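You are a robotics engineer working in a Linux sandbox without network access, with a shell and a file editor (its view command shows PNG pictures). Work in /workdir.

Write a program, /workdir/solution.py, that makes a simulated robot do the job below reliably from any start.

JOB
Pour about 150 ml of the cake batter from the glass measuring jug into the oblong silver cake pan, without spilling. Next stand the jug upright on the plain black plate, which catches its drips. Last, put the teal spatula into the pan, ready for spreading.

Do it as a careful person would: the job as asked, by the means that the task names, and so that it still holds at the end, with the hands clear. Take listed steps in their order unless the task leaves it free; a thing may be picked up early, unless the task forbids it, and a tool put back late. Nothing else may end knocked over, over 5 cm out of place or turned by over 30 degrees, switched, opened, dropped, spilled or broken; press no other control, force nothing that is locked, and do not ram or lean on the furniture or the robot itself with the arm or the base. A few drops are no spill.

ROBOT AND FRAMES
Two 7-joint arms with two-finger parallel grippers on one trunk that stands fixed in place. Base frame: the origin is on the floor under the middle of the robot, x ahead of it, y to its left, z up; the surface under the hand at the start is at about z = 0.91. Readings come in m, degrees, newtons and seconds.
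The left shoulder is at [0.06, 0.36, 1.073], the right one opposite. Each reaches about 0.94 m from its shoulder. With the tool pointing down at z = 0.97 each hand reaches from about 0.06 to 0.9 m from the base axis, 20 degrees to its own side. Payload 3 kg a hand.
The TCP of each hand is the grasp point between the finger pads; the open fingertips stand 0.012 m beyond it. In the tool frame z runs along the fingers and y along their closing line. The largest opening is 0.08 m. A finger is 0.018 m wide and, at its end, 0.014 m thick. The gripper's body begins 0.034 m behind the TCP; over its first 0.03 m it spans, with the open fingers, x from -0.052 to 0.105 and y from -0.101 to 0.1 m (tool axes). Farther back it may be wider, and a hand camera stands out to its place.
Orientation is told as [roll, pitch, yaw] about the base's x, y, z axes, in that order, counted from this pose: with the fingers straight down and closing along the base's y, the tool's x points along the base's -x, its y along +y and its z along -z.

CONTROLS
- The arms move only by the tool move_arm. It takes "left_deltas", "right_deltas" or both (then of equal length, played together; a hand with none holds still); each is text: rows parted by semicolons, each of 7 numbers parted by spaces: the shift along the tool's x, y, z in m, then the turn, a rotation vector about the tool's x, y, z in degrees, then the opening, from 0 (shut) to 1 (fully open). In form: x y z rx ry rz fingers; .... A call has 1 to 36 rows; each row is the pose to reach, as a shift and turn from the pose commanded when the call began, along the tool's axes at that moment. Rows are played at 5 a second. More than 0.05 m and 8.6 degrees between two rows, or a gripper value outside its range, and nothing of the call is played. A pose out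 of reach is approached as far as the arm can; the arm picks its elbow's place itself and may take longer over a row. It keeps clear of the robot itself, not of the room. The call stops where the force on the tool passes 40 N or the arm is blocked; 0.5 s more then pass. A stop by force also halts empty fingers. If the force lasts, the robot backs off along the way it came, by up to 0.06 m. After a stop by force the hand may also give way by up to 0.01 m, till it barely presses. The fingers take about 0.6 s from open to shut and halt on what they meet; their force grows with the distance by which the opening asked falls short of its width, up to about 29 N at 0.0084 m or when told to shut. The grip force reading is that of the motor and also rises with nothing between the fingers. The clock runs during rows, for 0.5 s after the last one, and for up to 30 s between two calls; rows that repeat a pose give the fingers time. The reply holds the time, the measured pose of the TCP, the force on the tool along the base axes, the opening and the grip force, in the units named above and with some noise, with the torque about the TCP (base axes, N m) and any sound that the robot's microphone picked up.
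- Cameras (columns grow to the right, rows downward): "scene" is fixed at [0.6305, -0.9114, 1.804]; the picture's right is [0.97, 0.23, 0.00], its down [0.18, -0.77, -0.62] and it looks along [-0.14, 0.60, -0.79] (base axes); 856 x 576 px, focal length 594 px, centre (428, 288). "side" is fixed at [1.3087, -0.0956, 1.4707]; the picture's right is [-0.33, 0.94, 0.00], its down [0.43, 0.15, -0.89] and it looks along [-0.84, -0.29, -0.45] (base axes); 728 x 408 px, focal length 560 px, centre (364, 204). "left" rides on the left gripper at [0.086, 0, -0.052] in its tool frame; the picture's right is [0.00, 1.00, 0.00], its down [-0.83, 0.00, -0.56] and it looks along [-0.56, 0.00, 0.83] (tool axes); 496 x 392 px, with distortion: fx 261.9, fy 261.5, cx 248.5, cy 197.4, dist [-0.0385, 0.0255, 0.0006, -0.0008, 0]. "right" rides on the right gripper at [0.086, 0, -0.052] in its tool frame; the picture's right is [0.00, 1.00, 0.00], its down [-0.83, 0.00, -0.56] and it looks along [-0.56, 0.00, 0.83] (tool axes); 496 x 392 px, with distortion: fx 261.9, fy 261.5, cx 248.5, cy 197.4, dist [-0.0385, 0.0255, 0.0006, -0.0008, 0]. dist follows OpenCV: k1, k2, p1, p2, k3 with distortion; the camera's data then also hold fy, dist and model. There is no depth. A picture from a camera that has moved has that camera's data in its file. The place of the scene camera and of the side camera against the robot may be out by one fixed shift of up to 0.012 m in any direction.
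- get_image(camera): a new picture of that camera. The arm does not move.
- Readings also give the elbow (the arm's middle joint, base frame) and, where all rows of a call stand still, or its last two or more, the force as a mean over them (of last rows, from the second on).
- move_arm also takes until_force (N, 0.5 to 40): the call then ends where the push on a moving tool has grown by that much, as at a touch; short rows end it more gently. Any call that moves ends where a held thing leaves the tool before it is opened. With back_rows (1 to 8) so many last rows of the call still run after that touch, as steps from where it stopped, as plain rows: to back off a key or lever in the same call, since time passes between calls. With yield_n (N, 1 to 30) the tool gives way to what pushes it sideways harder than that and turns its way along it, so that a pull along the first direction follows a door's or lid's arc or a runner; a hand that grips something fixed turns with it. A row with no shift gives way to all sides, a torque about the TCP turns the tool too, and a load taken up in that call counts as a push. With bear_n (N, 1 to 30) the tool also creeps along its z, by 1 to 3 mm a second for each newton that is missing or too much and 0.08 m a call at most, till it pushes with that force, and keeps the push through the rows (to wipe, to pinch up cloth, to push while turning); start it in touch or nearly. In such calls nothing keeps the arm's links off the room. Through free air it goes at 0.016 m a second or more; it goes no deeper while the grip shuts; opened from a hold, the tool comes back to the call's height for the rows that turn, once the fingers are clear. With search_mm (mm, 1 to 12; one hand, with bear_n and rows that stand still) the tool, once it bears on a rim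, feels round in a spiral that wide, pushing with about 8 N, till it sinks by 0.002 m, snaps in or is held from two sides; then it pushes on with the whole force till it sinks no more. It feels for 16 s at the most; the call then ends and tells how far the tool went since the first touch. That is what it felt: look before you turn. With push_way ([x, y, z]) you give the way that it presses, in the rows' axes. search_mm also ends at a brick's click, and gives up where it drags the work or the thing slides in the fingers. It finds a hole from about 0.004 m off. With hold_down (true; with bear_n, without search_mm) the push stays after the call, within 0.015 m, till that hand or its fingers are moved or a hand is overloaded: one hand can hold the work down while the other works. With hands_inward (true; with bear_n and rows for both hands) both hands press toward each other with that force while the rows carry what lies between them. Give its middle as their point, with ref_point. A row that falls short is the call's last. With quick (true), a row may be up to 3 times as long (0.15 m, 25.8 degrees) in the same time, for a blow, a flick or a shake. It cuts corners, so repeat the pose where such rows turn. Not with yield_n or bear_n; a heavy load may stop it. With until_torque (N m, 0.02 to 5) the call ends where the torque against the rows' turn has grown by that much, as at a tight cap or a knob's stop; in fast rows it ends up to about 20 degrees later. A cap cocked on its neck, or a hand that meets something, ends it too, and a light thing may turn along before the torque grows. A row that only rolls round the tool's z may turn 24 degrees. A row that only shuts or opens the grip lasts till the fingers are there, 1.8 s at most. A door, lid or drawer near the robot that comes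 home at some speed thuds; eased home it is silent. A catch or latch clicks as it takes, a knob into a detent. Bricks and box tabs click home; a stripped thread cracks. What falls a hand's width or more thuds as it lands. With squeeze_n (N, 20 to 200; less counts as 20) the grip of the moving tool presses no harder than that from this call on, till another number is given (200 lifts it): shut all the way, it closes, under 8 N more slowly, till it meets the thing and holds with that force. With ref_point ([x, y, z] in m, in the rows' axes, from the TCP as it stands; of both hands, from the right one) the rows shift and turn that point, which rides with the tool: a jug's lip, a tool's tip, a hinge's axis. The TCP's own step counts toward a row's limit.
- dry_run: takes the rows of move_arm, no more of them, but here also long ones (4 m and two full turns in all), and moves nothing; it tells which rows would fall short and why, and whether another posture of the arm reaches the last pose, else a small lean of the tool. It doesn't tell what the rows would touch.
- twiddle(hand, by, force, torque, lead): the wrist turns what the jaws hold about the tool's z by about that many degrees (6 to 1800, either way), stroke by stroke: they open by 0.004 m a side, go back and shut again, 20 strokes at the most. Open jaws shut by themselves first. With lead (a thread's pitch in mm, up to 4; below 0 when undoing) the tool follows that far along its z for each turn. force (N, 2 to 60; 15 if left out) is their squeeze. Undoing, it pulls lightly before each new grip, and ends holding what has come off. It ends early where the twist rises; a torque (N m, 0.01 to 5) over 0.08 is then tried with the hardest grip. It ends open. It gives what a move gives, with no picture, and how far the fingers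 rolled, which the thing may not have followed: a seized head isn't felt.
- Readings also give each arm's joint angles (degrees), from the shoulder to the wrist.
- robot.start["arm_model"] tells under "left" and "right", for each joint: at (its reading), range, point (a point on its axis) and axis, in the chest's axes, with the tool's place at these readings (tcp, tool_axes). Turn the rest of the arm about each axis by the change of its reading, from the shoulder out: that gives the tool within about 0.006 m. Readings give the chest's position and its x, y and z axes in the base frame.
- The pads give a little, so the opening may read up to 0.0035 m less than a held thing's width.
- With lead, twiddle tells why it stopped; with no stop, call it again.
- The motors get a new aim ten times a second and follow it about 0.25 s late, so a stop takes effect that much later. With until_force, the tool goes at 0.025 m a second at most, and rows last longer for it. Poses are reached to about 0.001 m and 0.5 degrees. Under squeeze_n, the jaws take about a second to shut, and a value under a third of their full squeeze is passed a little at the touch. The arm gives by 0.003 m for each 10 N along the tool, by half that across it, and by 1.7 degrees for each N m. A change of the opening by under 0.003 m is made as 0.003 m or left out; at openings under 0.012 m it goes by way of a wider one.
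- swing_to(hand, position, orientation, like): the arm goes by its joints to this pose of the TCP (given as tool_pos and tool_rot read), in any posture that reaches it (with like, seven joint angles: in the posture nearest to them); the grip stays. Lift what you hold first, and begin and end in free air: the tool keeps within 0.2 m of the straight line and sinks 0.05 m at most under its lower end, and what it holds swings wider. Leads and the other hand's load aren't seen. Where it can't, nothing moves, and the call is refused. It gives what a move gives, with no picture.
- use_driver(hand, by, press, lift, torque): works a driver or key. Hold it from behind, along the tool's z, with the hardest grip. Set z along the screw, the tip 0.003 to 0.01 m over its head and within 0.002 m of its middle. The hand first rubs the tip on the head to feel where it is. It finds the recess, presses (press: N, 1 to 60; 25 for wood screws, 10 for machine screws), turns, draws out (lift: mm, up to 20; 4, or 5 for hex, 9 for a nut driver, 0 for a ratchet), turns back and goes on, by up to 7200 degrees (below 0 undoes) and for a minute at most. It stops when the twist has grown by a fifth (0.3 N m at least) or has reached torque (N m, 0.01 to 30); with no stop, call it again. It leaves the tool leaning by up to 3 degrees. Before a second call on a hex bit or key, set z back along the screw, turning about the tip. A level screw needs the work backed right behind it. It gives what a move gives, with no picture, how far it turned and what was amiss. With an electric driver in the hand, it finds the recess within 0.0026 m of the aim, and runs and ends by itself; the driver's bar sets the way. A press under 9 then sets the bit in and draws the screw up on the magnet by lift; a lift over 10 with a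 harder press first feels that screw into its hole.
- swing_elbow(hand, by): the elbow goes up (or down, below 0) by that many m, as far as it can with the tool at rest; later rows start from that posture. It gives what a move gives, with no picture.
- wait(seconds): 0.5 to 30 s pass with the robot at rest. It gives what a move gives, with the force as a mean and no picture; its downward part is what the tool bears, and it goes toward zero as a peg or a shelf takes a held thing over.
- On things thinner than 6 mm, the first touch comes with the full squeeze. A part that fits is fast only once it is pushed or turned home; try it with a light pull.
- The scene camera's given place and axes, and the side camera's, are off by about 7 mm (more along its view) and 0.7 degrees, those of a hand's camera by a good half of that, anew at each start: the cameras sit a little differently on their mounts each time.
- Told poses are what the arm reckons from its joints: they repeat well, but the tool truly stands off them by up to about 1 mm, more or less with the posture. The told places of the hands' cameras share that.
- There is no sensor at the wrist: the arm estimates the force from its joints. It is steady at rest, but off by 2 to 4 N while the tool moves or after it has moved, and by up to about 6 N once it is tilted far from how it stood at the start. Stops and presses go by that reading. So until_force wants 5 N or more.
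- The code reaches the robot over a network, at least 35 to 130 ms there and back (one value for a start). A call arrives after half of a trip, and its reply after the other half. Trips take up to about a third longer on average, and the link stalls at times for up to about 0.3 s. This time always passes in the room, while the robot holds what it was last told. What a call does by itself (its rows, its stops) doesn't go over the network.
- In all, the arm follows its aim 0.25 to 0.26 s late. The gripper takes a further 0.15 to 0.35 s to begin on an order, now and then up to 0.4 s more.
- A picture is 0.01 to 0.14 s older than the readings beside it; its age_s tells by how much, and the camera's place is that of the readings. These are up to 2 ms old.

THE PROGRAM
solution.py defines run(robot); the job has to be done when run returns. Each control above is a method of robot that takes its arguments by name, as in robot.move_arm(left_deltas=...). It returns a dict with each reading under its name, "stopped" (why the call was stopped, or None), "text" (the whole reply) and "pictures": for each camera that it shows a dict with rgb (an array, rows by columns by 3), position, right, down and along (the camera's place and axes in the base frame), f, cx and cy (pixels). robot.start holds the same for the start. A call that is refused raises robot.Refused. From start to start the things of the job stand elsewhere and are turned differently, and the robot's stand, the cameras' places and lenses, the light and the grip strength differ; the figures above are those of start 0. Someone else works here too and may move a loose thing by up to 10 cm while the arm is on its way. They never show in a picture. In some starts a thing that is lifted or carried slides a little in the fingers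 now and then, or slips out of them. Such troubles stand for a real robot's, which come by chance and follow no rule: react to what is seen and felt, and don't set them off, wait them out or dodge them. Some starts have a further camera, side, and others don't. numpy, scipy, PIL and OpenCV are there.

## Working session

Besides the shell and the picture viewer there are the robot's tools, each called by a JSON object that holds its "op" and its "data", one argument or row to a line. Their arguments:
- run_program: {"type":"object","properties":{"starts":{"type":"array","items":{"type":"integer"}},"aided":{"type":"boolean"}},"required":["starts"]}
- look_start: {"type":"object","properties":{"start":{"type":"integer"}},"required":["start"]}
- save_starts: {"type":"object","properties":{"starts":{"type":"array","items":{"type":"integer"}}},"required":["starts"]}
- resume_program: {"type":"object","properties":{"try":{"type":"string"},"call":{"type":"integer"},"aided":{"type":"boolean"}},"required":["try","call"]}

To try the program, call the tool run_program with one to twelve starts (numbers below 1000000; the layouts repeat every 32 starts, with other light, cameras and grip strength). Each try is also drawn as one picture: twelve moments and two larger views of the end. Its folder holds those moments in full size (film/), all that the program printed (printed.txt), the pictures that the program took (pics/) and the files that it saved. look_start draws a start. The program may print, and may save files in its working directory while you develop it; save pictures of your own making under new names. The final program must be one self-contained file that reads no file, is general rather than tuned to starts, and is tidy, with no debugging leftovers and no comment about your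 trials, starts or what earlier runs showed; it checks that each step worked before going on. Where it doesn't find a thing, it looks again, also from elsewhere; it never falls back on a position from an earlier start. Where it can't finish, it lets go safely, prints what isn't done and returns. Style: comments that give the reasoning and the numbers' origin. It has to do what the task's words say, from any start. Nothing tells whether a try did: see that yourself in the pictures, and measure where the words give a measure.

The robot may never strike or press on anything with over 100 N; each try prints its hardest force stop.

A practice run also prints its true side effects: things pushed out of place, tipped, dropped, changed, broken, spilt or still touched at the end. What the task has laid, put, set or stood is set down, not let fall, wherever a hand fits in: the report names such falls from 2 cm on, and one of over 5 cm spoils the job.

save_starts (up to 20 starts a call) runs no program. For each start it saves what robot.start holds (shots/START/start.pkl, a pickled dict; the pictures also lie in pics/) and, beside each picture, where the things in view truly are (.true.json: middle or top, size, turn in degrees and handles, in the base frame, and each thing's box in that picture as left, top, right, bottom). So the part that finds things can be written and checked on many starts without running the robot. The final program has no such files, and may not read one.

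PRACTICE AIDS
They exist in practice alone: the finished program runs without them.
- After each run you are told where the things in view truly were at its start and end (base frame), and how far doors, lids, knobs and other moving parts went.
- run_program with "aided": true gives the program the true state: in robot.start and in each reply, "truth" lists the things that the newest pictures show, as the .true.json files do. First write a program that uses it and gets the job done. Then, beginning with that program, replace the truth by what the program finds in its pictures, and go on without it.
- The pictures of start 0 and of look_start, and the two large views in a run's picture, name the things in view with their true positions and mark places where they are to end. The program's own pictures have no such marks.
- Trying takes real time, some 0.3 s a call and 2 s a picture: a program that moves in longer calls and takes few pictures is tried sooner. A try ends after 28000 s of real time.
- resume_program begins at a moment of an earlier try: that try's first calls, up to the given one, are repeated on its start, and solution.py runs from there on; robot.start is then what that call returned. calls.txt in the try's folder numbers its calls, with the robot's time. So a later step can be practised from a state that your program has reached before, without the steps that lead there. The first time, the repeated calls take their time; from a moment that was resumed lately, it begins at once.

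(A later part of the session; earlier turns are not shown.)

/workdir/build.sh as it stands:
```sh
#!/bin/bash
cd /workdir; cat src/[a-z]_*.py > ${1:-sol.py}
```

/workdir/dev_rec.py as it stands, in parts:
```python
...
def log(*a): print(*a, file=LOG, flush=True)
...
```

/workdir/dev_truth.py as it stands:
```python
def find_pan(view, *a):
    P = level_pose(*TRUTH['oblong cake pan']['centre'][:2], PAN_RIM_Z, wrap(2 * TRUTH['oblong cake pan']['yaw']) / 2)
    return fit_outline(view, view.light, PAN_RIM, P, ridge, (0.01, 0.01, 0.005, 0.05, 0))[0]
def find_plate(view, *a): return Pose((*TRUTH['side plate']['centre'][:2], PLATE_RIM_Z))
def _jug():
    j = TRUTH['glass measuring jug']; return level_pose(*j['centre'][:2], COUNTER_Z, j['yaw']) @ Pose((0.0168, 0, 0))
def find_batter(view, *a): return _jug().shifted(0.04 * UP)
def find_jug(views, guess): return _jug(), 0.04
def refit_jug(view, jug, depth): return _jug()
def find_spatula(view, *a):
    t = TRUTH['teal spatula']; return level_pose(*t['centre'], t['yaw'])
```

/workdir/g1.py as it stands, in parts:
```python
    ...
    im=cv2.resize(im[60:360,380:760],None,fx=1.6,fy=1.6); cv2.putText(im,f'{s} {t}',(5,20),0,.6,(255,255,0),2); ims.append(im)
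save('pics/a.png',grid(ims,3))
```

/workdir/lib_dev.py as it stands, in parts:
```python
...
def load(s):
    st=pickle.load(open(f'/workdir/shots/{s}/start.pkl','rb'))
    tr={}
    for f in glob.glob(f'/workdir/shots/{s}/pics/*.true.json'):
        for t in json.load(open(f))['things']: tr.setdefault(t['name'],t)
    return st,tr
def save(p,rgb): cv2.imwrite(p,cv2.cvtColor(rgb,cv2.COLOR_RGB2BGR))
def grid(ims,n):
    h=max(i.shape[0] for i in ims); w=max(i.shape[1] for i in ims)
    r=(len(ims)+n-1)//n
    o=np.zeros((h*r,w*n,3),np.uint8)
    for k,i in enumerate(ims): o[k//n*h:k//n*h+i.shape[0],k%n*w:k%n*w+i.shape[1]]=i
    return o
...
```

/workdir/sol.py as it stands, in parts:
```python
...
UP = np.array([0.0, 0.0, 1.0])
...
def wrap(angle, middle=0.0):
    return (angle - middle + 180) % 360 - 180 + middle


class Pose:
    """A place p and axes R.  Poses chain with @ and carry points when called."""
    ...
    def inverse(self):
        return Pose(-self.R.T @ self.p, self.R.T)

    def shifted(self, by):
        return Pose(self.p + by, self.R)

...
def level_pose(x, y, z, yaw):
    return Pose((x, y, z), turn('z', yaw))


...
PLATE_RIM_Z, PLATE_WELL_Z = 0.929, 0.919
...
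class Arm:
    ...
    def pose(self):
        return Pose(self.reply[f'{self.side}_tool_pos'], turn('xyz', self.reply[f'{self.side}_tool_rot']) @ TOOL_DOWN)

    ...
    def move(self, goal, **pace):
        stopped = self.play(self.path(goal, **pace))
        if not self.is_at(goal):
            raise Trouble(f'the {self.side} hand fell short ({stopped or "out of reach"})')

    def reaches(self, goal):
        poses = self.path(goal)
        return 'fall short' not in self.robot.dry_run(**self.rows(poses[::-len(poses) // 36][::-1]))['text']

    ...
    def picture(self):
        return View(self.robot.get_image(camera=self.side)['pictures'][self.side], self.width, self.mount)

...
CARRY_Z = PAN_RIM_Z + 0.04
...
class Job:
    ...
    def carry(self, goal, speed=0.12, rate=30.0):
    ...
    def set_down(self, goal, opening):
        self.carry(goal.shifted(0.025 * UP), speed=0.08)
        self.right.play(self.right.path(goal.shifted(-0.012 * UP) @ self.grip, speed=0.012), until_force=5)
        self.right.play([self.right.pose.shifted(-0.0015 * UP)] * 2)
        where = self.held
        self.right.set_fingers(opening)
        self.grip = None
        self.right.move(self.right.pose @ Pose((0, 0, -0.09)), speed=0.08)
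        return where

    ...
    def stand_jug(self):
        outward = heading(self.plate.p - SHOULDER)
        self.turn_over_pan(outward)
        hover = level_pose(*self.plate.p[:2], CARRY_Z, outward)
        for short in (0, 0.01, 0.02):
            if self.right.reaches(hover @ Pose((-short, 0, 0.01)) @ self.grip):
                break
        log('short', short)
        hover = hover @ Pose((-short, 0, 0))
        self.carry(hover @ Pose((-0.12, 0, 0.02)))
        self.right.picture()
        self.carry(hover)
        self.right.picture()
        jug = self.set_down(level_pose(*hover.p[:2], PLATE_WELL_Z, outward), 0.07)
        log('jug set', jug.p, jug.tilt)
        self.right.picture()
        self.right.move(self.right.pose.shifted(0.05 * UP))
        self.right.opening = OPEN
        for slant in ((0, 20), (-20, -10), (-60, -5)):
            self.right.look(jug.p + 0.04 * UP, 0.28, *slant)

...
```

```bash
cd /workdir; cat runs/013_start2/log.txt
```

```text
pour t 59.90 tilt 45.0 r 39.9 share 0.07 V 0.0 flow 0.0 w 0.0522 [ 0.0131  0.0597 -0.052 ]
pour t 60.90 tilt 47.0 r 40.8 share 0.12 V 0.0 flow 0.0 w 0.0522 [-0.007   0.0691 -0.052 ]
pour t 61.70 tilt 49.0 r 44.7 share 0.13 V 0.0 flow 0.0 w 0.0522 [ 0.0157  0.0667 -0.052 ]
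pour t 62.70 tilt 51.0 r 41.8 share 0.14 V 0.0 flow 0.0 w 0.0522 [-0.0067  0.0682 -0.052 ]
pour t 63.60 tilt 53.0 r 42.2 share 0.15 V 0.0 flow 0.0 w 0.0522 [-0.0032  0.0679 -0.052 ]
pour t 64.40 tilt 55.0 r 6.2 share 0.98 V 0.0 flow 0.0 w 0.0522 [-0.005   0.0644 -0.052 ]
pour t 65.30 tilt 57.0 r 17.7 share 1.00 V 8.4 flow 5.0 w 0.0522 [-0.0059  0.0702 -0.052 ]
pour t 66.10 tilt 58.9 r 27.8 share 0.82 V 20.8 flow 12.2 w 0.0522 [-0.006   0.0664 -0.052 ]
pour t 67.00 tilt 58.6 r 35.0 share 0.85 V 32.9 flow 14.4 w 0.0522 [-0.0059  0.0645 -0.052 ]
pour t 67.80 tilt 57.7 r 39.0 share 0.74 V 40.7 flow 11.7 w 0.0522 [-0.0062  0.0655 -0.052 ]
pour t 68.70 tilt 57.6 r 42.0 share 0.75 V 47.3 flow 8.5 w 0.0522 [-0.0059  0.0667 -0.052 ]
pour t 69.50 tilt 58.5 r 43.2 share 0.78 V 50.1 flow 5.5 w 0.0522 [-0.0062  0.0663 -0.052 ]
pour t 70.50 tilt 60.2 r 44.4 share 0.82 V 52.9 flow 3.1 w 0.0522 [-0.0063  0.0658 -0.052 ]
pour t 71.40 tilt 62.2 r 46.2 share 0.77 V 57.1 flow 3.7 w 0.0522 [-0.0066  0.0656 -0.052 ]
pour t 72.20 tilt 64.2 r 48.7 share 0.73 V 63.6 flow 6.3 w 0.0522 [-0.0066  0.0645 -0.052 ]
pour t 73.10 tilt 65.7 r 52.1 share 0.73 V 72.7 flow 9.2 w 0.0522 [-0.007   0.0641 -0.052 ]
pour t 74.00 tilt 66.4 r 55.2 share 0.73 V 81.8 flow 10.1 w 0.0522 [-0.0074  0.0632 -0.052 ]
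pour t 74.80 tilt 66.7 r 58.3 share 0.67 V 91.2 flow 10.9 w 0.0522 [-0.0073  0.0634 -0.052 ]
pour t 75.70 tilt 66.9 r 60.6 share 0.72 V 98.5 flow 9.8 w 0.0522 [-0.0075  0.0634 -0.052 ]
pour t 76.70 tilt 67.3 r 62.1 share 0.73 V 103.3 flow 6.4 w 0.0522 [-0.0075  0.0626 -0.052 ]
pour t 77.70 tilt 68.6 r 55.1 share 0.42 V 103.3 flow 2.4 w 0.0522 [-0.0131  0.0548 -0.052 ]
pour t 78.70 tilt 70.6 r 59.6 share 0.40 V 103.3 flow 0.0 w 0.0520 [-0.0095  0.0561 -0.052 ]
pour t 79.70 tilt 72.6 r 56.4 share 0.38 V 103.3 flow 0.0 w 0.0520 [-0.0161  0.0538 -0.052 ]
pour t 80.70 tilt 74.6 r 58.0 share 0.35 V 103.3 flow 0.0 w 0.0520 [-0.0149  0.052  -0.052 ]
pour t 81.70 tilt 76.6 r 61.2 share 0.40 V 103.3 flow 0.0 w 0.0520 [-0.0152  0.0526 -0.052 ]
pour t 82.50 tilt 78.6 r 77.6 share 0.58 V 103.3 flow 0.0 w 0.0520 [-0.006   0.0653 -0.052 ]
pour t 83.40 tilt 80.6 r 78.8 share 0.59 V 103.3 flow 0.0 w 0.0520 [-0.0063  0.0646 -0.052 ]
pour t 84.20 tilt 82.6 r 80.8 share 0.66 V 175.2 flow 42.3 w 0.0520 [-0.0065  0.065  -0.052 ]
final r 83.2 share 0.64 V 185.5
short 0.02
  STOP right 106.8 None {} [ 0.8492 -0.4179  1.0964] 0.052 [1.7, -2.2, -4.2] ['right hand out of reach, approached as far as the arm can: row 7 (row 7: the arm is stretched; short by 0.006 m and 0.0 degrees)']
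Traceback (most recent call last):
  File "solution.py", line 868, in run
    try: _run(robot)
         ~~~~^^^^^^^
  File "solution.py", line 842, in run
    job.stand_jug()
    ~~~~~~~~~~~~~^^
  File "solution.py", line 807, in stand_jug
    self.carry(hover)
    ~~~~~~~~~~^^^^^^^
  File "solution.py", line 703, in carry
    raise Trouble(f'the load did not get there ({stopped or "out of reach"})')
<run_path>.Trouble: the load did not get there (out of reach)
```

```bash
cd /workdir; cat > g2.py <<'E'
import pickle,sys
from lib_dev import *
R=pickle.load(open(sys.argv[1]+'/rec.pkl','rb'))
L=[r for r in R if r['side']=='left']
idx=np.linspace(0,len(L)-1,12).astype(int) if len(sys.argv)<3 else eval(sys.argv[2])
ims=[]
for i in idx:
    im=cv2.resize(L[i]['pic']['rgb'][70:330,110:390],None,fx=1.7,fy=1.7,interpolation=cv2.INTER_CUBIC); cv2.putText(im,f'{i}',(5,20),0,.6,(255,255,0),2); ims.append(im)
save('pics/a.png',grid(ims,4))
E
python g2.py runs/013_start2
```

```text
(no output)
```

View /workdir/pics/a.png

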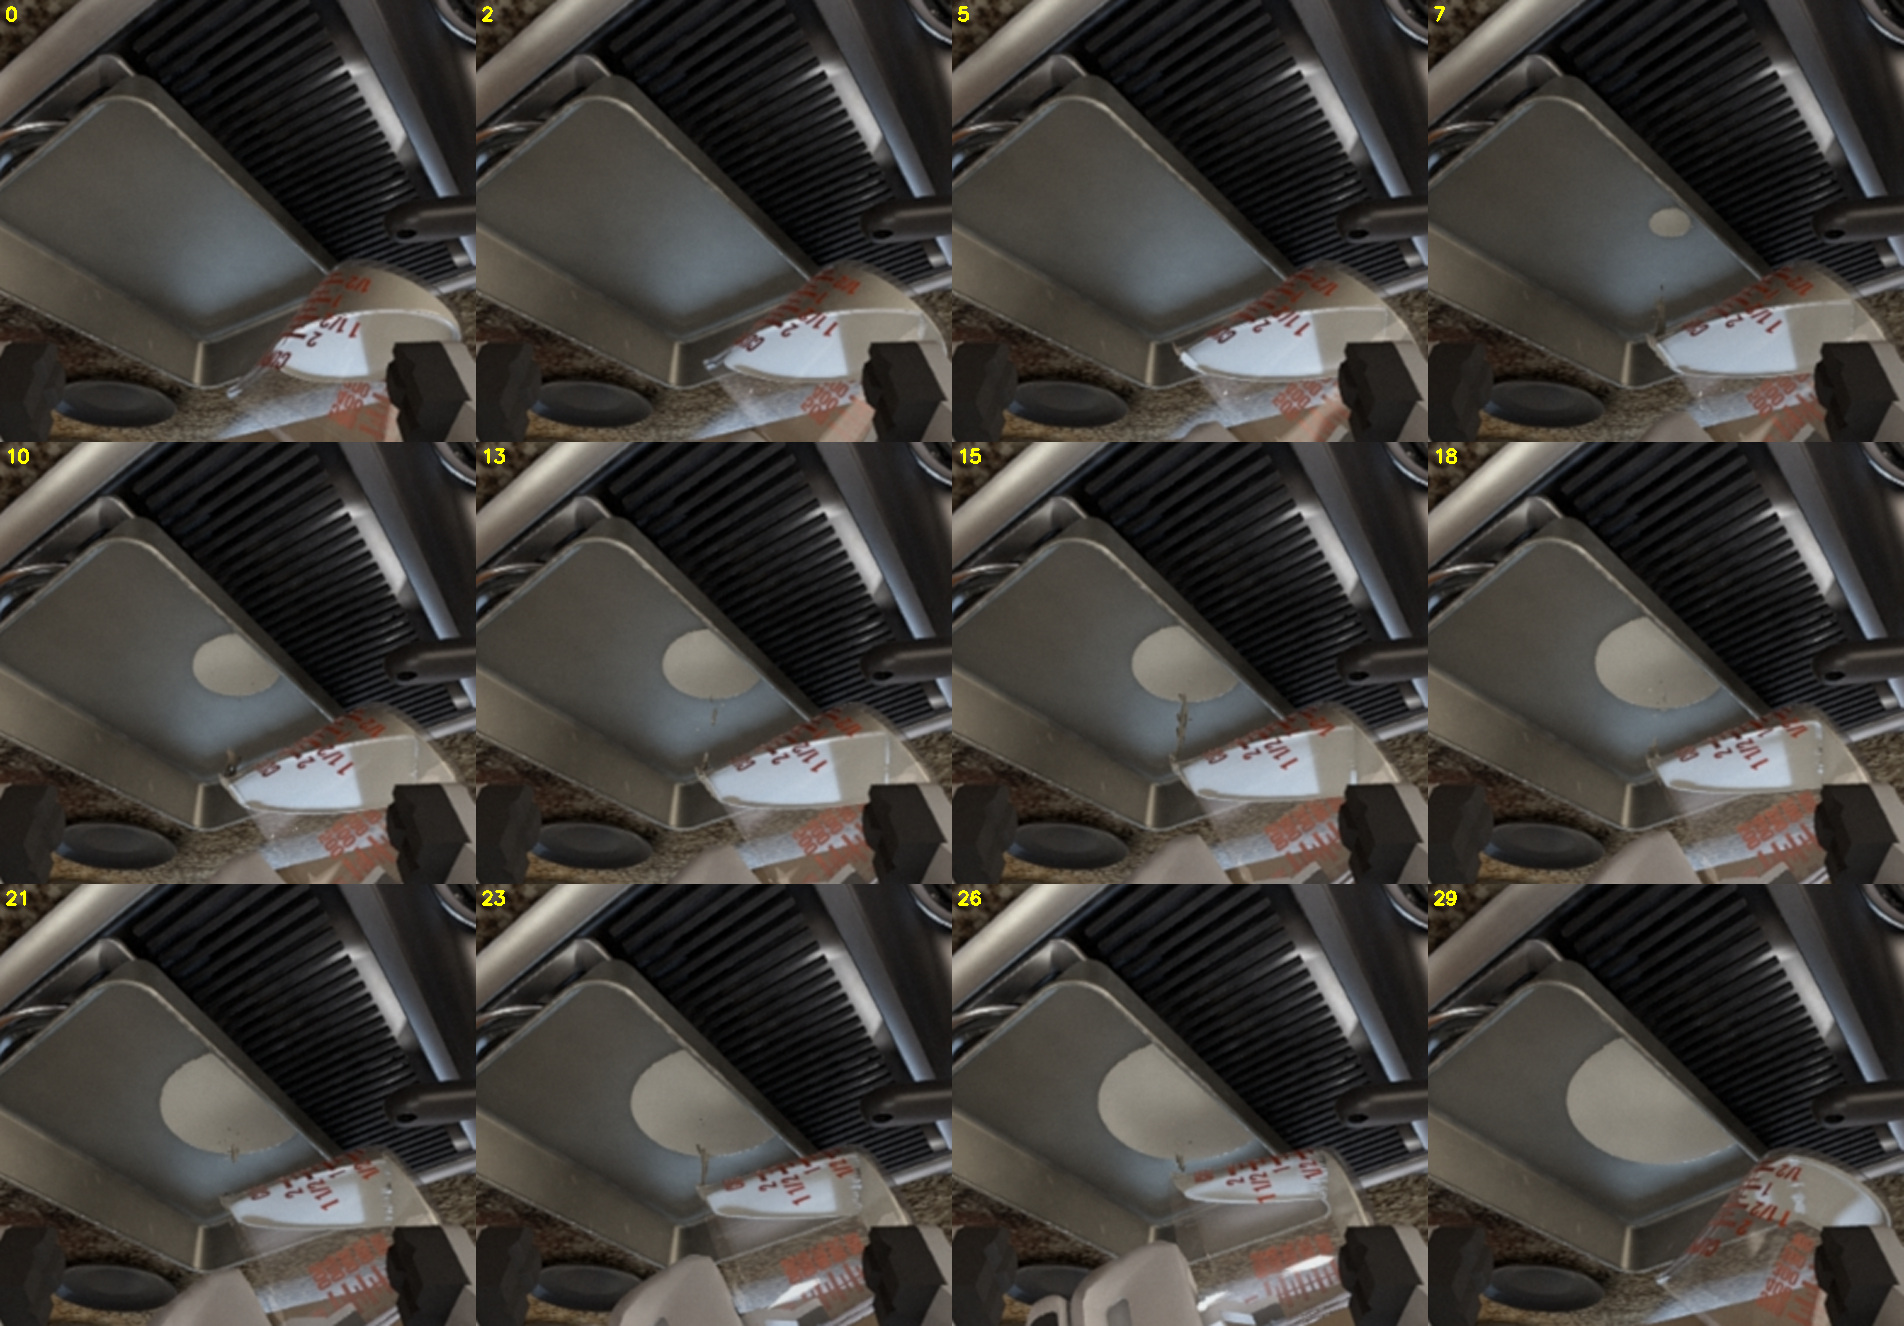

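```bash
cd /workdir; python - <<'E'
p='src/f_job.py'; s=open(p).read()
a=s.index("        hover = level_pose(*self.plate.p[:2], CARRY_Z, outward)"); b=s.index("        log('jug set'")
s=s[:a]+"""        goal = level_pose(*self.plate.p[:2], PLATE_WELL_Z, outward)
        self.carry(goal @ Pose((-0.14, 0, CARRY_Z - PLATE_WELL_Z + 0.02)))
        self.right.picture()
        for short in np.arange(0, 0.026, 0.005):
            if self.right.reaches(goal @ Pose((-short - 0.002, 0, 0.05)) @ self.grip):
                break
        log('short', short)
        goal = goal @ Pose((-short, 0, 0))
        self.carry(goal.shifted(0.05 * UP))
        self.right.picture()
        jug = self.set_down(goal, 0.07)
"""+s[b:]
s=s.replace("self.right.pose @ Pose((0, 0, -0.09)), speed=0.08)","self.right.pose @ Pose((0, 0, -0.055)), speed=0.08)")
s=s.replace("""        self.right.move(self.right.pose.shifted(0.05 * UP))
""","""        self.right.move((jug @ Pose((-0.04, 0, 0.06)) @ jug.inverse()) @ self.right.pose)
""")
open(p,'w').write(s)
p='dev_truth.py'; s=open(p).read()
s=s.replace("wrap(2 * TRUTH['oblong cake pan']['yaw']) / 2","wrap(2 * (TRUTH['oblong cake pan']['yaw'] - 90)) / 2")
open(p,'w').write(s)
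E
./build.sh; cat sol.py dev_rec.py dev_truth.py > solution.py
```

```text
(no output)
```

{"op": "run_program", "data": {
  "starts": [2],
  "aided": true
}}

```text
start 2: the program ran to its end; ended at 149 s after 160 calls; force stops 0; side effects: none; picture: runs/014_start2/film.png
truly, at the start (base frame, m): glass measuring jug middle [0.719, -0.412, 0.965], turned 105.0 degrees; oblong cake pan middle [0.715, -0.082, 0.953], turned 93.0 degrees; side plate middle [0.953, -0.427, 0.92], turned -107.0 degrees; teal spatula middle [0.465, -0.331, 0.915], turned -90.0 degrees; hand mixer speed slider middle [0.505, -0.593, 1.065], slid to 0.0 (shut 0.0, open 0.012); beater eject button middle [0.474, -0.595, 1.064], slid to -0.0 (shut 0.0, open 0.004); hand mixer middle [0.47, -0.604, 0.985], turned 94.0 degrees; measuring spoon middle [0.566, -0.679, 0.929], turned -65.0 degrees
truly, at the end (base frame, m): glass measuring jug middle [0.929, -0.429, 0.971], turned -6.0 degrees; oblong cake pan middle [0.715, -0.082, 0.953], turned 93.0 degrees; side plate middle [0.953, -0.427, 0.92], turned -107.0 degrees; teal spatula middle [0.723, -0.089, 0.934], turned -150.0 degrees
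truly, parts that move: hand mixer speed slider slides from 0 (shut) to 12 (open) mm: 0 at the start, 0 to 0 on the way, 0 at the end; beater eject button slides from 0 (shut) to 4 (open) mm: -0 at the start, -0 to -0 on the way, -0 at the end; stand mixer whisk turns from 0 (shut) to 360 (open) degrees: 0 at the start, 0 to 0 on the way, 0 at the end; top peninsula drawer slides from 0 (shut) to 475 (open) mm: 0 at the start, 0 to 0 on the way, 0 at the end; oven temperature dial turns from 0 (shut) to 260 (open) degrees: 0 at the start, 0 to 0 on the way, 0 at the end; far right burner knob turns from 0 (shut) to 200 (open) degrees: 0 at the start, 0 to 0 on the way, 0 at the end; near right burner knob turns from 0 (shut) to 200 (open) degrees: 0 at the start, 0 to 0 on the way, 0 at the end; far left burner knob turns from 0 (shut) to 200 (open) degrees: 0 at the start, 0 to 0 on the way, 0 at the end
```

```bash
cd /workdir; cat runs/014_start2/log.txt
```

```text
pour t 53.60 tilt 45.0 r 5.4 share 0.00 V 0.0 flow 0.0 w 0.0524 [-0.0444  0.0026 -0.052 ]
pour t 54.60 tilt 47.0 r 7.0 share 0.00 V 0.0 flow 0.0 w 0.0524 [-0.0493  0.0018 -0.052 ]
pour t 55.50 tilt 49.0 r 5.6 share 0.00 V 0.0 flow 0.0 w 0.0524 [-0.0479 -0.015  -0.052 ]
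pour t 56.30 tilt 51.0 r 41.6 share 0.00 V 0.0 flow 0.0 w 0.0524 [-0.0467 -0.0123 -0.052 ]
pour t 57.30 tilt 53.0 r 2.7 share 1.00 V 0.0 flow 0.0 w 0.0524 [-0.0488  0.001  -0.052 ]
pour t 58.20 tilt 55.0 r 10.7 share 1.00 V 3.1 flow 1.6 w 0.0524 [-0.0544  0.0041 -0.052 ]
pour t 59.00 tilt 57.0 r 21.5 share 1.00 V 12.4 flow 7.3 w 0.0524 [-0.0485  0.0063 -0.052 ]
pour t 59.90 tilt 58.2 r 31.1 share 1.00 V 26.0 flow 13.5 w 0.0524 [-0.0491  0.0051 -0.052 ]
pour t 60.80 tilt 57.6 r 36.7 share 1.00 V 36.1 flow 13.2 w 0.0524 [-0.0493  0.0056 -0.052 ]
pour t 61.60 tilt 57.0 r 40.0 share 1.00 V 43.0 flow 10.0 w 0.0524 [-0.0493  0.0066 -0.052 ]
pour t 62.50 tilt 57.4 r 42.3 share 1.00 V 48.0 flow 7.0 w 0.0524 [-0.0495  0.0064 -0.052 ]
pour t 63.30 tilt 58.7 r 44.0 share 1.00 V 52.0 flow 5.3 w 0.0524 [-0.0496  0.0064 -0.052 ]
pour t 64.20 tilt 60.5 r 45.8 share 1.00 V 56.3 flow 4.8 w 0.0524 [-0.0498  0.0064 -0.052 ]
pour t 65.00 tilt 62.5 r 48.7 share 1.00 V 63.5 flow 6.8 w 0.0524 [-0.0497  0.0053 -0.052 ]
pour t 65.90 tilt 63.8 r 52.6 share 1.00 V 74.2 flow 10.6 w 0.0524 [-0.0498  0.0042 -0.052 ]
pour t 66.80 tilt 64.1 r 56.1 share 1.00 V 84.3 flow 11.5 w 0.0524 [-0.05    0.0033 -0.052 ]
pour t 67.60 tilt 64.0 r 59.2 share 1.00 V 94.0 flow 11.6 w 0.0524 [-0.0499  0.003  -0.052 ]
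pour t 68.60 tilt 63.9 r 61.5 share 1.00 V 101.4 flow 9.5 w 0.0524 [-0.0497  0.0029 -0.052 ]
pour t 69.40 tilt 64.4 r 63.1 share 1.00 V 106.8 flow 7.1 w 0.0522 [-0.0498  0.0031 -0.052 ]
pour t 70.30 tilt 65.2 r 64.5 share 1.00 V 111.6 flow 6.0 w 0.0522 [-0.0498  0.003  -0.052 ]
pour t 71.30 tilt 66.2 r 65.8 share 1.00 V 116.0 flow 4.8 w 0.0522 [-0.0499  0.0031 -0.052 ]
pour t 72.10 tilt 67.2 r 66.8 share 1.00 V 119.6 flow 4.5 w 0.0522 [-0.05    0.0029 -0.052 ]
pour t 73.00 tilt 68.0 r 68.0 share 1.00 V 124.1 flow 4.8 w 0.0522 [-0.0501  0.0029 -0.052 ]
pour t 73.90 tilt 68.6 r 69.2 share 1.00 V 128.4 flow 4.9 w 0.0522 [-0.0502  0.0031 -0.052 ]
pour t 74.70 tilt 68.8 r 70.4 share 1.00 V 132.8 flow 5.2 w 0.0522 [-0.0501  0.0027 -0.052 ]
pour t 75.60 tilt 68.7 r 71.5 share 1.00 V 137.1 flow 5.1 w 0.0522 [-0.0502  0.0027 -0.052 ]
pour t 76.50 tilt 68.3 r 72.7 share 1.00 V 141.6 flow 4.9 w 0.0522 [-0.0502  0.0027 -0.052 ]
pour t 77.30 tilt 68.0 r 73.7 share 0.98 V 145.7 flow 5.0 w 0.0522 [-0.05    0.0026 -0.052 ]
final r 75.4 share 1.00 V 152.3
short 0.01
  STOP right 101.9 stopped in row 14 (right hand): the force on the tool changed by as much as was asked; the commanded pose now lies on the row's line, as far along as the tool got {'until_force': 5} [ 0.8683 -0.4212  0.9961] 0.0522 [0.8, -0.3, -2.9] []
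jug set [ 0.9448439  -0.42719305  0.91980008] 0.6000000000011539
spatula width 0.0122
  STOP right 141.3 stopped in row 13 (right hand): the force on the tool changed by as much as was asked; the commanded pose now lies on the row's line, as far along as the tool got {'until_force': 5} [ 0.7351 -0.0715  0.9418] 0.0128 [-1.3, -1.5, 3.0] []
spatula set [ 0.71747049 -0.08087767  0.9326303 ] [-0.6, 1.0, 2.8]
```

View /workdir/runs/014_start2/film.png

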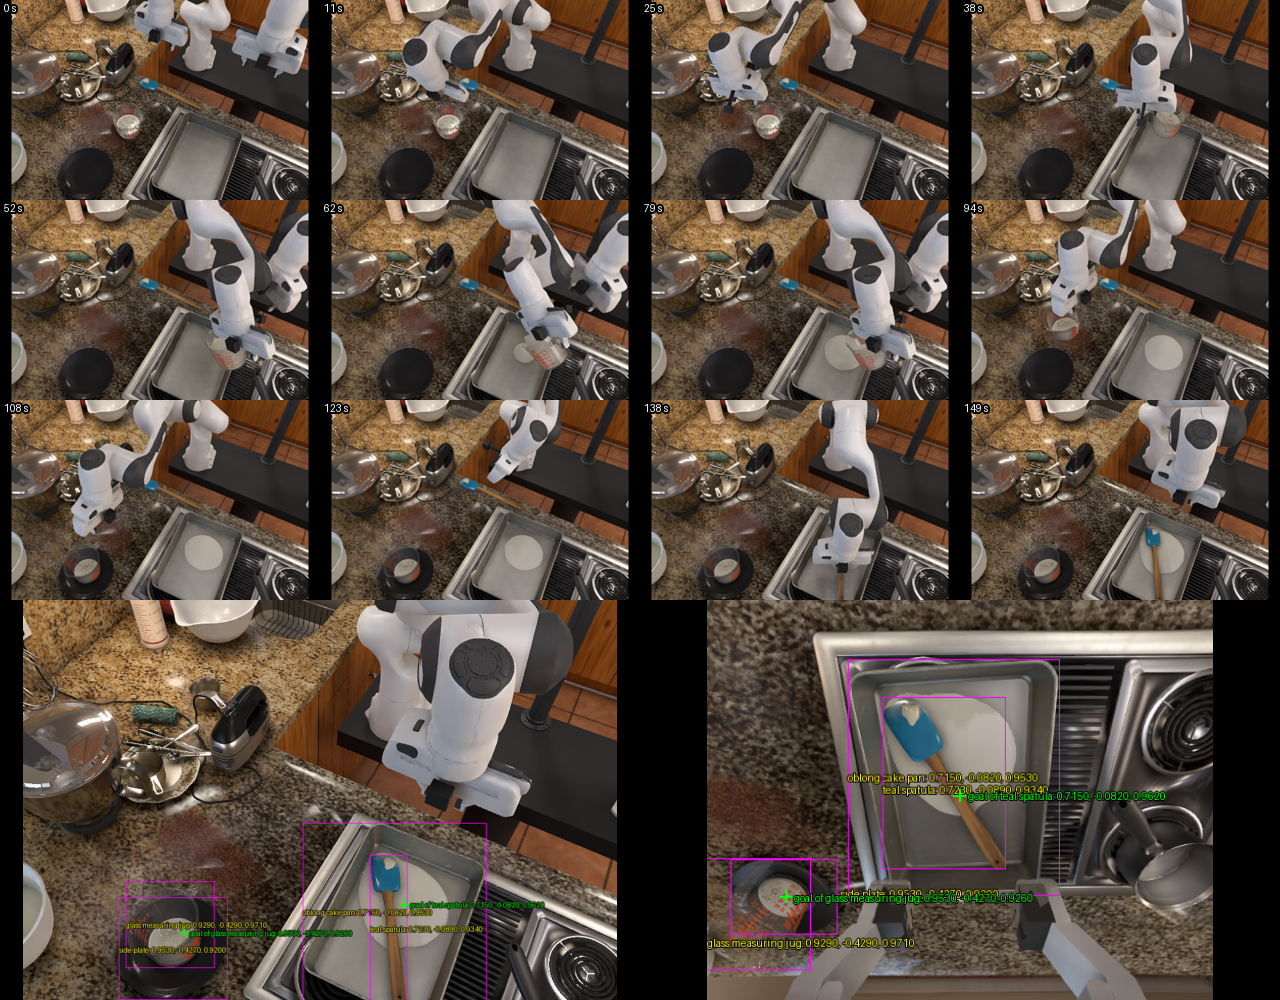

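{"op": "run_program", "data": {
  "starts": [0,4,6,7,8,9,11,13],
  "aided": true
}}

```text
start 0: the program ran to its end; ended at 147 s after 150 calls; force stops 0; side effects: none; picture: runs/015_start0/film.png
truly, at the start (base frame, m): glass measuring jug middle [0.545, -0.444, 0.965], turned -96.0 degrees; oblong cake pan middle [0.615, -0.182, 0.953], turned 93.0 degrees; side plate middle [0.738, -0.484, 0.92], turned -96.0 degrees; teal spatula middle [0.367, -0.445, 0.915], turned 89.0 degrees; hand mixer speed slider middle [0.405, -0.693, 1.065], slid to 0.0 (shut 0.0, open 0.012); beater eject button middle [0.374, -0.695, 1.064], slid to -0.0 (shut 0.0, open 0.004); hand mixer middle [0.37, -0.704, 0.985], turned 94.0 degrees
truly, at the end (base frame, m): glass measuring jug middle [0.727, -0.487, 0.971], turned -10.0 degrees; oblong cake pan middle [0.615, -0.182, 0.953], turned 93.0 degrees; side plate middle [0.738, -0.484, 0.92], turned -96.0 degrees; teal spatula middle [0.62, -0.182, 0.933], turned 158.0 degrees; far left burner knob middle [0.485, 0.319, 0.926], turned to 0.0 degrees (shut 0.0, open 200.0)
truly, parts that move: hand mixer speed slider slides from 0 (shut) to 12 (open) mm: 0 at the start, 0 to 0 on the way, 0 at the end; beater eject button slides from 0 (shut) to 4 (open) mm: -0 at the start, -0 to -0 on the way, -0 at the end; far left burner knob turns from 0 (shut) to 200 (open) degrees: 0 at the start, 0 to 0 on the way, 0 at the end; far right burner knob turns from 0 (shut) to 200 (open) degrees: 0 at the start, 0 to 0 on the way, 0 at the end; oven temperature dial turns from 0 (shut) to 260 (open) degrees: 0 at the start, 0 to 0 on the way, 0 at the end; near right burner knob turns from 0 (shut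) to 200 (open) degrees: 0 at the start, 0 to 0 on the way, 0 at the end; top peninsula drawer slides from 0 (shut) to 475 (open) mm: 0 at the start, 0 to 0 on the way, 0 at the end; second peninsula drawer slides from 0 (shut) to 475 (open) mm: 0 at the start, 0 to 0 on the way, 0 at the end

start 4: the program ran to its end; ended at 140 s after 153 calls; force stops 0; side effects: none; picture: runs/015_start4/film.png
truly, at the start (base frame, m): glass measuring jug middle [0.586, -0.487, 0.965], turned 177.0 degrees; oblong cake pan middle [0.615, -0.082, 0.953], turned 93.0 degrees; side plate middle [0.833, -0.475, 0.92], turned 85.0 degrees; teal spatula middle [0.367, -0.344, 0.915], turned 89.0 degrees; beater eject button middle [0.374, -0.595, 1.064], slid to -0.0 (shut 0.0, open 0.004); hand mixer speed slider middle [0.405, -0.592, 1.065], slid to 0.0 (shut 0.0, open 0.012); hand mixer middle [0.37, -0.604, 0.985], turned 95.0 degrees; milk pan middle [0.689, 0.215, 0.973], turned -135.0 degrees
truly, at the end (base frame, m): glass measuring jug middle [0.82, -0.478, 0.971], turned -2.0 degrees; oblong cake pan middle [0.615, -0.082, 0.953], turned 93.0 degrees; side plate middle [0.833, -0.475, 0.92], turned 85.0 degrees; teal spatula middle [0.62, -0.081, 0.933], turned 158.0 degrees; far left burner knob middle [0.485, 0.419, 0.926], turned to 0.0 degrees (shut 0.0, open 200.0)
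truly, parts that move: beater eject button slides from 0 (shut) to 4 (open) mm: -0 at the start, -0 to -0 on the way, -0 at the end; hand mixer speed slider slides from 0 (shut) to 12 (open) mm: 0 at the start, 0 to 0 on the way, 0 at the end; far left burner knob turns from 0 (shut) to 200 (open) degrees: 0 at the start, 0 to 0 on the way, 0 at the end; stand mixer whisk turns from 0 (shut) to 360 (open) degrees: 0 at the start, 0 to 0 on the way, 0 at the end; far right burner knob turns from 0 (shut) to 200 (open) degrees: 0 at the start, 0 to 0 on the way, 0 at the end; near right burner knob turns from 0 (shut) to 200 (open) degrees: 0 at the start, 0 to 0 on the way, 0 at the end; top peninsula drawer slides from 0 (shut) to 475 (open) mm: 0 at the start, 0 to 0 on the way, 0 at the end; second peninsula drawer slides from 0 (shut) to 475 (open) mm: 0 at the start, 0 to 0 on the way, 0 at the end

start 6: the program ran to its end; ended at 163 s after 144 calls; force stops 0; side effects: none; picture: runs/015_start6/film.png
truly, at the start (base frame, m): glass measuring jug middle [0.537, -0.442, 0.965], turned 105.0 degrees; oblong cake pan middle [0.615, -0.132, 0.953], turned 93.0 degrees; side plate middle [0.809, -0.454, 0.92], turned 124.0 degrees; teal spatula middle [0.367, -0.395, 0.915], turned 89.0 degrees; beater eject button middle [0.374, -0.645, 1.064], slid to -0.0 (shut 0.0, open 0.004); hand mixer speed slider middle [0.405, -0.643, 1.065], slid to 0.0 (shut 0.0, open 0.012); hand mixer middle [0.37, -0.654, 0.985], turned 94.0 degrees; measuring spoon middle [0.466, -0.729, 0.929], turned -65.0 degrees
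truly, at the end (base frame, m): glass measuring jug middle [0.793, -0.456, 0.971], turned -8.0 degrees; oblong cake pan middle [0.615, -0.132, 0.953], turned 93.0 degrees; side plate middle [0.809, -0.454, 0.92], turned 124.0 degrees; teal spatula middle [0.616, -0.131, 0.933], turned 159.0 degrees
truly, parts that move: beater eject button slides from 0 (shut) to 4 (open) mm: -0 at the start, -0 to -0 on the way, -0 at the end; hand mixer speed slider slides from 0 (shut) to 12 (open) mm: 0 at the start, 0 to 0 on the way, 0 at the end; far left burner knob turns from 0 (shut) to 200 (open) degrees: 0 at the start, 0 to 0 on the way, 0 at the end; far right burner knob turns from 0 (shut) to 200 (open) degrees: 0 at the start, 0 to 0 on the way, 0 at the end; near right burner knob turns from 0 (shut) to 200 (open) degrees: 0 at the start, 0 to 0 on the way, 0 at the end; top peninsula drawer slides from 0 (shut) to 475 (open) mm: 0 at the start, 0 to 0 on the way, 0 at the end; second peninsula drawer slides from 0 (shut) to 475 (open) mm: 0 at the start, 0 to 0 on the way, 0 at the end; stand mixer whisk turns from 0 (shut) to 360 (open) degrees: 0 at the start, 0 to 0 on the way, 0 at the end

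start 7: the program ran to its end; ended at 149 s after 157 calls; force stops 0; side effects: none; picture: runs/015_start7/film.png
truly, at the start (base frame, m): glass measuring jug middle [0.57, -0.464, 0.965], turned -89.0 degrees; oblong cake pan middle [0.665, -0.132, 0.953], turned 93.0 degrees; side plate middle [0.782, -0.524, 0.92], turned 77.0 degrees; teal spatula middle [0.418, -0.412, 0.915], turned 88.0 degrees; hand mixer speed slider middle [0.455, -0.642, 1.065], slid to 0.0 (shut 0.0, open 0.012); beater eject button middle [0.424, -0.645, 1.064], slid to -0.0 (shut 0.0, open 0.004); hand mixer middle [0.42, -0.654, 0.985], turned 95.0 degrees; measuring spoon middle [0.516, -0.728, 0.929], turned -65.0 degrees; ornate teaspoon middle [0.505, -0.791, 0.931], turned -25.0 degrees; large measuring cup middle [0.624, -0.753, 0.942], turned 61.0 degrees; leaf-patterned plate middle [0.586, -0.772, 0.922], turned 100.0 degrees; steel beater middle [0.505, -0.778, 0.942], turned 11.0 degrees
truly, at the end (base frame, m): glass measuring jug middle [0.771, -0.525, 0.971], turned -10.0 degrees; oblong cake pan middle [0.665, -0.132, 0.953], turned 93.0 degrees; side plate middle [0.782, -0.524, 0.92], turned 77.0 degrees; teal spatula middle [0.67, -0.131, 0.933], turned 158.0 degrees; far left burner knob middle [0.535, 0.369, 0.926], turned to 0.0 degrees (shut 0.0, open 200.0)
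truly, parts that move: hand mixer speed slider slides from 0 (shut) to 12 (open) mm: 0 at the start, 0 to 0 on the way, 0 at the end; beater eject button slides from 0 (shut) to 4 (open) mm: -0 at the start, -0 to -0 on the way, -0 at the end; far left burner knob turns from 0 (shut) to 200 (open) degrees: 0 at the start, 0 to 0 on the way, 0 at the end; top peninsula drawer slides from 0 (shut) to 475 (open) mm: 0 at the start, 0 to 0 on the way, 0 at the end; second peninsula drawer slides from 0 (shut) to 475 (open) mm: 0 at the start, 0 to 0 on the way, 0 at the end; oven temperature dial turns from 0 (shut) to 260 (open) degrees: 0 at the start, 0 to 0 on the way, 0 at the end; far right burner knob turns from 0 (shut) to 200 (open) degrees: 0 at the start, 0 to 0 on the way, 0 at the end; near right burner knob turns from 0 (shut) to 200 (open) degrees: 0 at the start, 0 to 0 on the way, 0 at the end

start 8: the program ran to its end; ended at 36 s after 30 calls; force stops 0; side effects: measuring jug was dropped, not set down; picture: runs/015_start8/film.png
truly, at the start (base frame, m): glass measuring jug middle [0.66, -0.518, 0.965], turned 90.0 degrees; oblong cake pan middle [0.715, -0.182, 0.953], turned 93.0 degrees; side plate middle [0.883, -0.477, 0.92], turned -156.0 degrees; teal spatula middle [0.467, -0.444, 0.915], turned 89.0 degrees; beater eject button middle [0.474, -0.695, 1.064], slid to -0.0 (shut 0.0, open 0.004); hand mixer speed slider middle [0.505, -0.692, 1.065], slid to 0.0 (shut 0.0, open 0.012); hand mixer middle [0.47, -0.704, 0.985], turned 95.0 degrees
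truly, at the end (base frame, m): glass measuring jug middle [0.669, -0.568, 0.97], turned 88.0 degrees; oblong cake pan middle [0.715, -0.182, 0.953], turned 93.0 degrees; side plate middle [0.883, -0.477, 0.92], turned -156.0 degrees; teal spatula middle [0.467, -0.444, 0.915], turned 89.0 degrees; hand mixer middle [0.47, -0.704, 0.985], turned 95.0 degrees; measuring spoon middle [0.566, -0.778, 0.929], turned -65.0 degrees; large measuring cup middle [0.674, -0.803, 0.942], turned 61.0 degrees; leaf-patterned plate middle [0.636, -0.822, 0.922], turned 100.0 degrees; ornate teaspoon middle [0.555, -0.841, 0.931], turned -25.0 degrees; steel mixer bowl middle [0.782, -0.866, 1.029], turned 109.0 degrees; clear bowl cover middle [0.79, -0.891, 1.142], turned 90.0 degrees; steel beater middle [0.555, -0.828, 0.942], turned 11.0 degrees; steel beater middle [0.59, -0.841, 0.946], turned 94.0 degrees; hand mixer cord middle [0.523, -0.883, 0.929]; top peninsula drawer middle [0.667, -0.335, 0.777], slid to 0.0 (shut 0.0, open 0.475); stand mixer whisk middle [0.79, -0.897, 1.314], turned to 0.0 degrees (shut 0.0, open 360.0)
truly, parts that move: beater eject button slides from 0 (shut) to 4 (open) mm: -0 at the start, -0 to -0 on the way, -0 at the end; hand mixer speed slider slides from 0 (shut) to 12 (open) mm: 0 at the start, 0 to 0 on the way, 0 at the end; far left burner knob turns from 0 (shut) to 200 (open) degrees: 0 at the start, 0 to 0 on the way, 0 at the end; top peninsula drawer slides from 0 (shut) to 475 (open) mm: 0 at the start, 0 to 0 on the way, 0 at the end; stand mixer whisk turns from 0 (shut) to 360 (open) degrees: 0 at the start, 0 to 0 on the way, 0 at the end
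CRASH

start 9: the program ran to its end; ended at 48 s after 33 calls; force stops 0; side effects: measuring jug tipped; picture: runs/015_start9/film.png
truly, at the start (base frame, m): glass measuring jug middle [0.596, -0.458, 0.965], turned 53.0 degrees; oblong cake pan middle [0.665, -0.182, 0.953], turned 93.0 degrees; side plate middle [0.877, -0.537, 0.92], turned 69.0 degrees; teal spatula middle [0.417, -0.444, 0.915], turned 89.0 degrees; hand mixer speed slider middle [0.455, -0.692, 1.065], slid to 0.0 (shut 0.0, open 0.012); hand mixer middle [0.42, -0.704, 0.985], turned 95.0 degrees; measuring spoon middle [0.516, -0.778, 0.929], turned -65.0 degrees
truly, at the end (base frame, m): glass measuring jug middle [0.693, -0.103, 0.986], turned -124.0 degrees; oblong cake pan middle [0.66, -0.169, 0.954], turned 91.0 degrees; side plate middle [0.877, -0.537, 0.92], turned 69.0 degrees; teal spatula middle [0.417, -0.444, 0.915], turned 89.0 degrees; milk pan middle [0.74, 0.115, 0.973], turned -135.0 degrees; far left burner knob middle [0.535, 0.319, 0.926], turned to 0.0 degrees (shut 0.0, open 200.0); far right burner knob middle [0.633, 0.319, 0.926], turned to 0.0 degrees (shut 0.0, open 200.0); oven temperature dial middle [0.355, 0.008, 0.81], turned to 0.0 degrees (shut 0.0, open 260.0); top peninsula drawer middle [0.617, -0.335, 0.777], slid to 0.0 (shut 0.0, open 0.475); near right burner knob middle [0.731, 0.319, 0.926], turned to 0.0 degrees (shut 0.0, open 200.0)
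truly, parts that move: hand mixer speed slider slides from 0 (shut) to 12 (open) mm: 0 at the start, 0 to 0 on the way, 0 at the end; far left burner knob turns from 0 (shut) to 200 (open) degrees: 0 at the start, 0 to 0 on the way, 0 at the end; top peninsula drawer slides from 0 (shut) to 475 (open) mm: 0 at the start, 0 to 0 on the way, 0 at the end; second peninsula drawer slides from 0 (shut) to 475 (open) mm: 0 at the start, 0 to 0 on the way, 0 at the end; oven temperature dial turns from 0 (shut) to 260 (open) degrees: 0 at the start, 0 to 0 on the way, 0 at the end; far right burner knob turns from 0 (shut) to 200 (open) degrees: 0 at the start, 0 to 0 on the way, 0 at the end; near right burner knob turns from 0 (shut) to 200 (open) degrees: 0 at the start, 0 to 0 on the way, 0 at the end
CRASH

start 11: the program ran to its end; ended at 45 s after 32 calls; force stops 0; side effects: none; picture: runs/015_start11/film.png
truly, at the start (base frame, m): glass measuring jug middle [0.509, -0.445, 0.965], turned 68.0 degrees; oblong cake pan middle [0.615, -0.132, 0.953], turned 93.0 degrees; side plate middle [0.771, -0.442, 0.92], turned 57.0 degrees; teal spatula middle [0.361, -0.384, 0.915], turned 84.0 degrees; beater eject button middle [0.374, -0.645, 1.064], slid to -0.0 (shut 0.0, open 0.004); hand mixer speed slider middle [0.405, -0.642, 1.065], slid to 0.0 (shut 0.0, open 0.012); hand mixer middle [0.37, -0.654, 0.985], turned 95.0 degrees
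truly, at the end (base frame, m): glass measuring jug middle [0.491, -0.11, 0.983], turned -61.0 degrees; oblong cake pan middle [0.608, -0.132, 0.953], turned 93.0 degrees; side plate middle [0.771, -0.442, 0.92], turned 57.0 degrees; teal spatula middle [0.361, -0.384, 0.915], turned 84.0 degrees; milk pan middle [0.689, 0.165, 0.973], turned -135.0 degrees; top peninsula drawer middle [0.567, -0.285, 0.777], slid to 0.0 (shut 0.0, open 0.475); oven temperature dial middle [0.305, 0.058, 0.81], turned to 0.0 degrees (shut 0.0, open 260.0); far left burner knob middle [0.485, 0.369, 0.926], turned to 0.0 degrees (shut 0.0, open 200.0); far right burner knob middle [0.583, 0.369, 0.926], turned to 0.0 degrees (shut 0.0, open 200.0)
truly, parts that move: beater eject button slides from 0 (shut) to 4 (open) mm: -0 at the start, -0 to -0 on the way, -0 at the end; hand mixer speed slider slides from 0 (shut) to 12 (open) mm: 0 at the start, 0 to 0 on the way, 0 at the end; far left burner knob turns from 0 (shut) to 200 (open) degrees: 0 at the start, 0 to 0 on the way, 0 at the end; far right burner knob turns from 0 (shut) to 200 (open) degrees: 0 at the start, 0 to 0 on the way, 0 at the end; top peninsula drawer slides from 0 (shut) to 475 (open) mm: 0 at the start, 0 to 0 on the way, 0 at the end; oven temperature dial turns from 0 (shut) to 260 (open) degrees: 0 at the start, 0 to 0 on the way, 0 at the end
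CRASH

start 13: the program ran to its end; ended at 152 s after 145 calls; force stops 0; side effects: none; picture: runs/015_start13/film.png
truly, at the start (base frame, m): glass measuring jug middle [0.515, -0.483, 0.965], turned 15.0 degrees; oblong cake pan middle [0.615, -0.132, 0.953], turned 93.0 degrees; side plate middle [0.782, -0.42, 0.92], turned -167.0 degrees; teal spatula middle [0.367, -0.395, 0.915], turned 89.0 degrees; hand mixer speed slider middle [0.405, -0.643, 1.065], slid to 0.0 (shut 0.0, open 0.012); beater eject button middle [0.374, -0.645, 1.064], slid to -0.0 (shut 0.0, open 0.004); hand mixer middle [0.37, -0.654, 0.985], turned 94.0 degrees; measuring spoon middle [0.466, -0.729, 0.929], turned -65.0 degrees
truly, at the end (base frame, m): glass measuring jug middle [0.766, -0.416, 0.971], turned -4.0 degrees; oblong cake pan middle [0.615, -0.132, 0.953], turned 93.0 degrees; side plate middle [0.782, -0.42, 0.92], turned -167.0 degrees; teal spatula middle [0.619, -0.131, 0.933], turned 158.0 degrees; far left burner knob middle [0.485, 0.369, 0.926], turned to 0.0 degrees (shut 0.0, open 200.0); far right burner knob middle [0.583, 0.369, 0.926], turned to 0.0 degrees (shut 0.0, open 200.0)
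truly, parts that move: hand mixer speed slider slides from 0 (shut) to 12 (open) mm: 0 at the start, 0 to 0 on the way, 0 at the end; beater eject button slides from 0 (shut) to 4 (open) mm: -0 at the start, -0 to -0 on the way, -0 at the end; far left burner knob turns from 0 (shut) to 200 (open) degrees: 0 at the start, 0 to 0 on the way, 0 at the end; far right burner knob turns from 0 (shut) to 200 (open) degrees: 0 at the start, 0 to 0 on the way, 0 at the end; top peninsula drawer slides from 0 (shut) to 475 (open) mm: 0 at the start, 0 to 0 on the way, 0 at the end; oven temperature dial turns from 0 (shut) to 260 (open) degrees: 0 at the start, 0 to 0 on the way, 0 at the end; near right burner knob turns from 0 (shut) to 200 (open) degrees: 0 at the start, 0 to 0 on the way, 0 at the end; second peninsula drawer slides from 0 (shut) to 475 (open) mm: 0 at the start, 0 to 0 on the way, 0 at the end
```

```bash
cd /workdir; for d in runs/015_*; do echo == $d; grep -v '^pour' $d/log.txt | grep -v 'as much as was asked' | cut -c1-250 | tail -12; grep '^pour' $d/log.txt | tail -1; done
```

```text
== runs/015_start0
final r 75.3 share 1.00 V 152.0
short 0.0
jug set [ 0.73763102 -0.48338222  0.92353276] 0.10000000000019954
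spatula width 0.0129
spatula set [ 0.62016481 -0.18092247  0.93393984] [-1.8, -1.2, -0.3]
pour t 72.00 tilt 72.8 r 74.1 share 1.00 V 147.3 flow 3.3 w 0.0501 [-0.046   0.0032 -0.052 ]
== runs/015_start11
    job.pour()
    ~~~~~~~~^^
  File "solution.py", line 768, in pour
    self.turn_over_pan(POUR_HEADING)
    ~~~~~~~~~~~~~~~~~~^^^^^^^^^^^^^^
  File "solution.py", line 753, in turn_over_pan
    self.carry(level_pose(*place, yaw))
    ~~~~~~~~~~^^^^^^^^^^^^^^^^^^^^^^^^^
  File "solution.py", line 698, in carry
    raise Trouble('the load slipped out of the fingers')
<run_path>.Trouble: the load slipped out of the fingers

== runs/015_start13
final r 74.6 share 0.94 V 149.1
short 0.0
jug set [ 0.782943   -0.41970235  0.9182347 ] 0.7280096220608806
spatula width 0.0123
spatula set [ 0.61938139 -0.1314725   0.93299542] [-0.4, -0.4, 0.1]
pour t 77.00 tilt 64.9 r 74.1 share 0.93 V 147.2 flow 2.3 w 0.0522 [-0.056   0.0003 -0.052 ]
== runs/015_start4
final r 75.1 share 1.00 V 151.1
short 0.0
jug set [ 0.8334559  -0.47525895  0.92253276] 0.10000000000748885
spatula width 0.0134
spatula set [ 0.6198144  -0.08087008  0.93333498] [-1.3, -0.5, -1.6]
pour t 68.40 tilt 70.3 r 73.4 share 0.96 V 144.5 flow 4.6 w 0.0507 [-0.0479  0.0017 -0.052 ]
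== runs/015_start6
final r 75.2 share 0.95 V 151.6
short 0.0
jug set [ 0.80939675 -0.45422801  0.91820054] 0.6324543760823096
spatula width 0.013
spatula set [ 0.61693891 -0.13036184  0.93223492] [-0.8, 1.7, -0.2]
pour t 85.60 tilt 67.8 r 74.1 share 0.94 V 147.0 flow 3.9 w 0.0522 [-0.0524 -0.0015 -0.052 ]
== runs/015_start7
final r 74.8 share 1.00 V 149.9
short 0.0
jug set [ 0.78183309 -0.52373527  0.92226681] 0.3605546206311145
spatula width 0.0135
spatula set [ 0.66925743 -0.13074031  0.93413986] [0.3, 0.8, 0.3]
pour t 74.10 tilt 76.0 r 73.7 share 1.00 V 145.4 flow 3.8 w 0.0499 [-0.052  -0.0036 -0.052 ]
== runs/015_start8
    job.pour()
    ~~~~~~~~^^
  File "solution.py", line 766, in pour
    self.take_jug()
    ~~~~~~~~~~~~~^^
  File "solution.py", line 748, in take_jug
    self.carry(level_pose(*jug.p[:2], CARRY_Z, jug.yaw), speed=0.06)
    ~~~~~~~~~~^^^^^^^^^^^^^^^^^^^^^^^^^^^^^^^^^^^^^^^^^^^^^^^^^^^^^^
  File "solution.py", line 698, in carry
    raise Trouble('the load slipped out of the fingers')
<run_path>.Trouble: the load slipped out of the fingers

== runs/015_start9
    try: _run(robot)
         ~~~~^^^^^^^
  File "solution.py", line 841, in run
    job.pour()
    ~~~~~~~~^^
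  File "solution.py", line 769, in pour
    self.carry(pouring(spot, READY_TILT), rate=20)
    ~~~~~~~~~~^^^^^^^^^^^^^^^^^^^^^^^^^^^^^^^^^^^^
  File "solution.py", line 698, in carry
    raise Trouble('the load slipped out of the fingers')
<run_path>.Trouble: the load slipped out of the fingers
```

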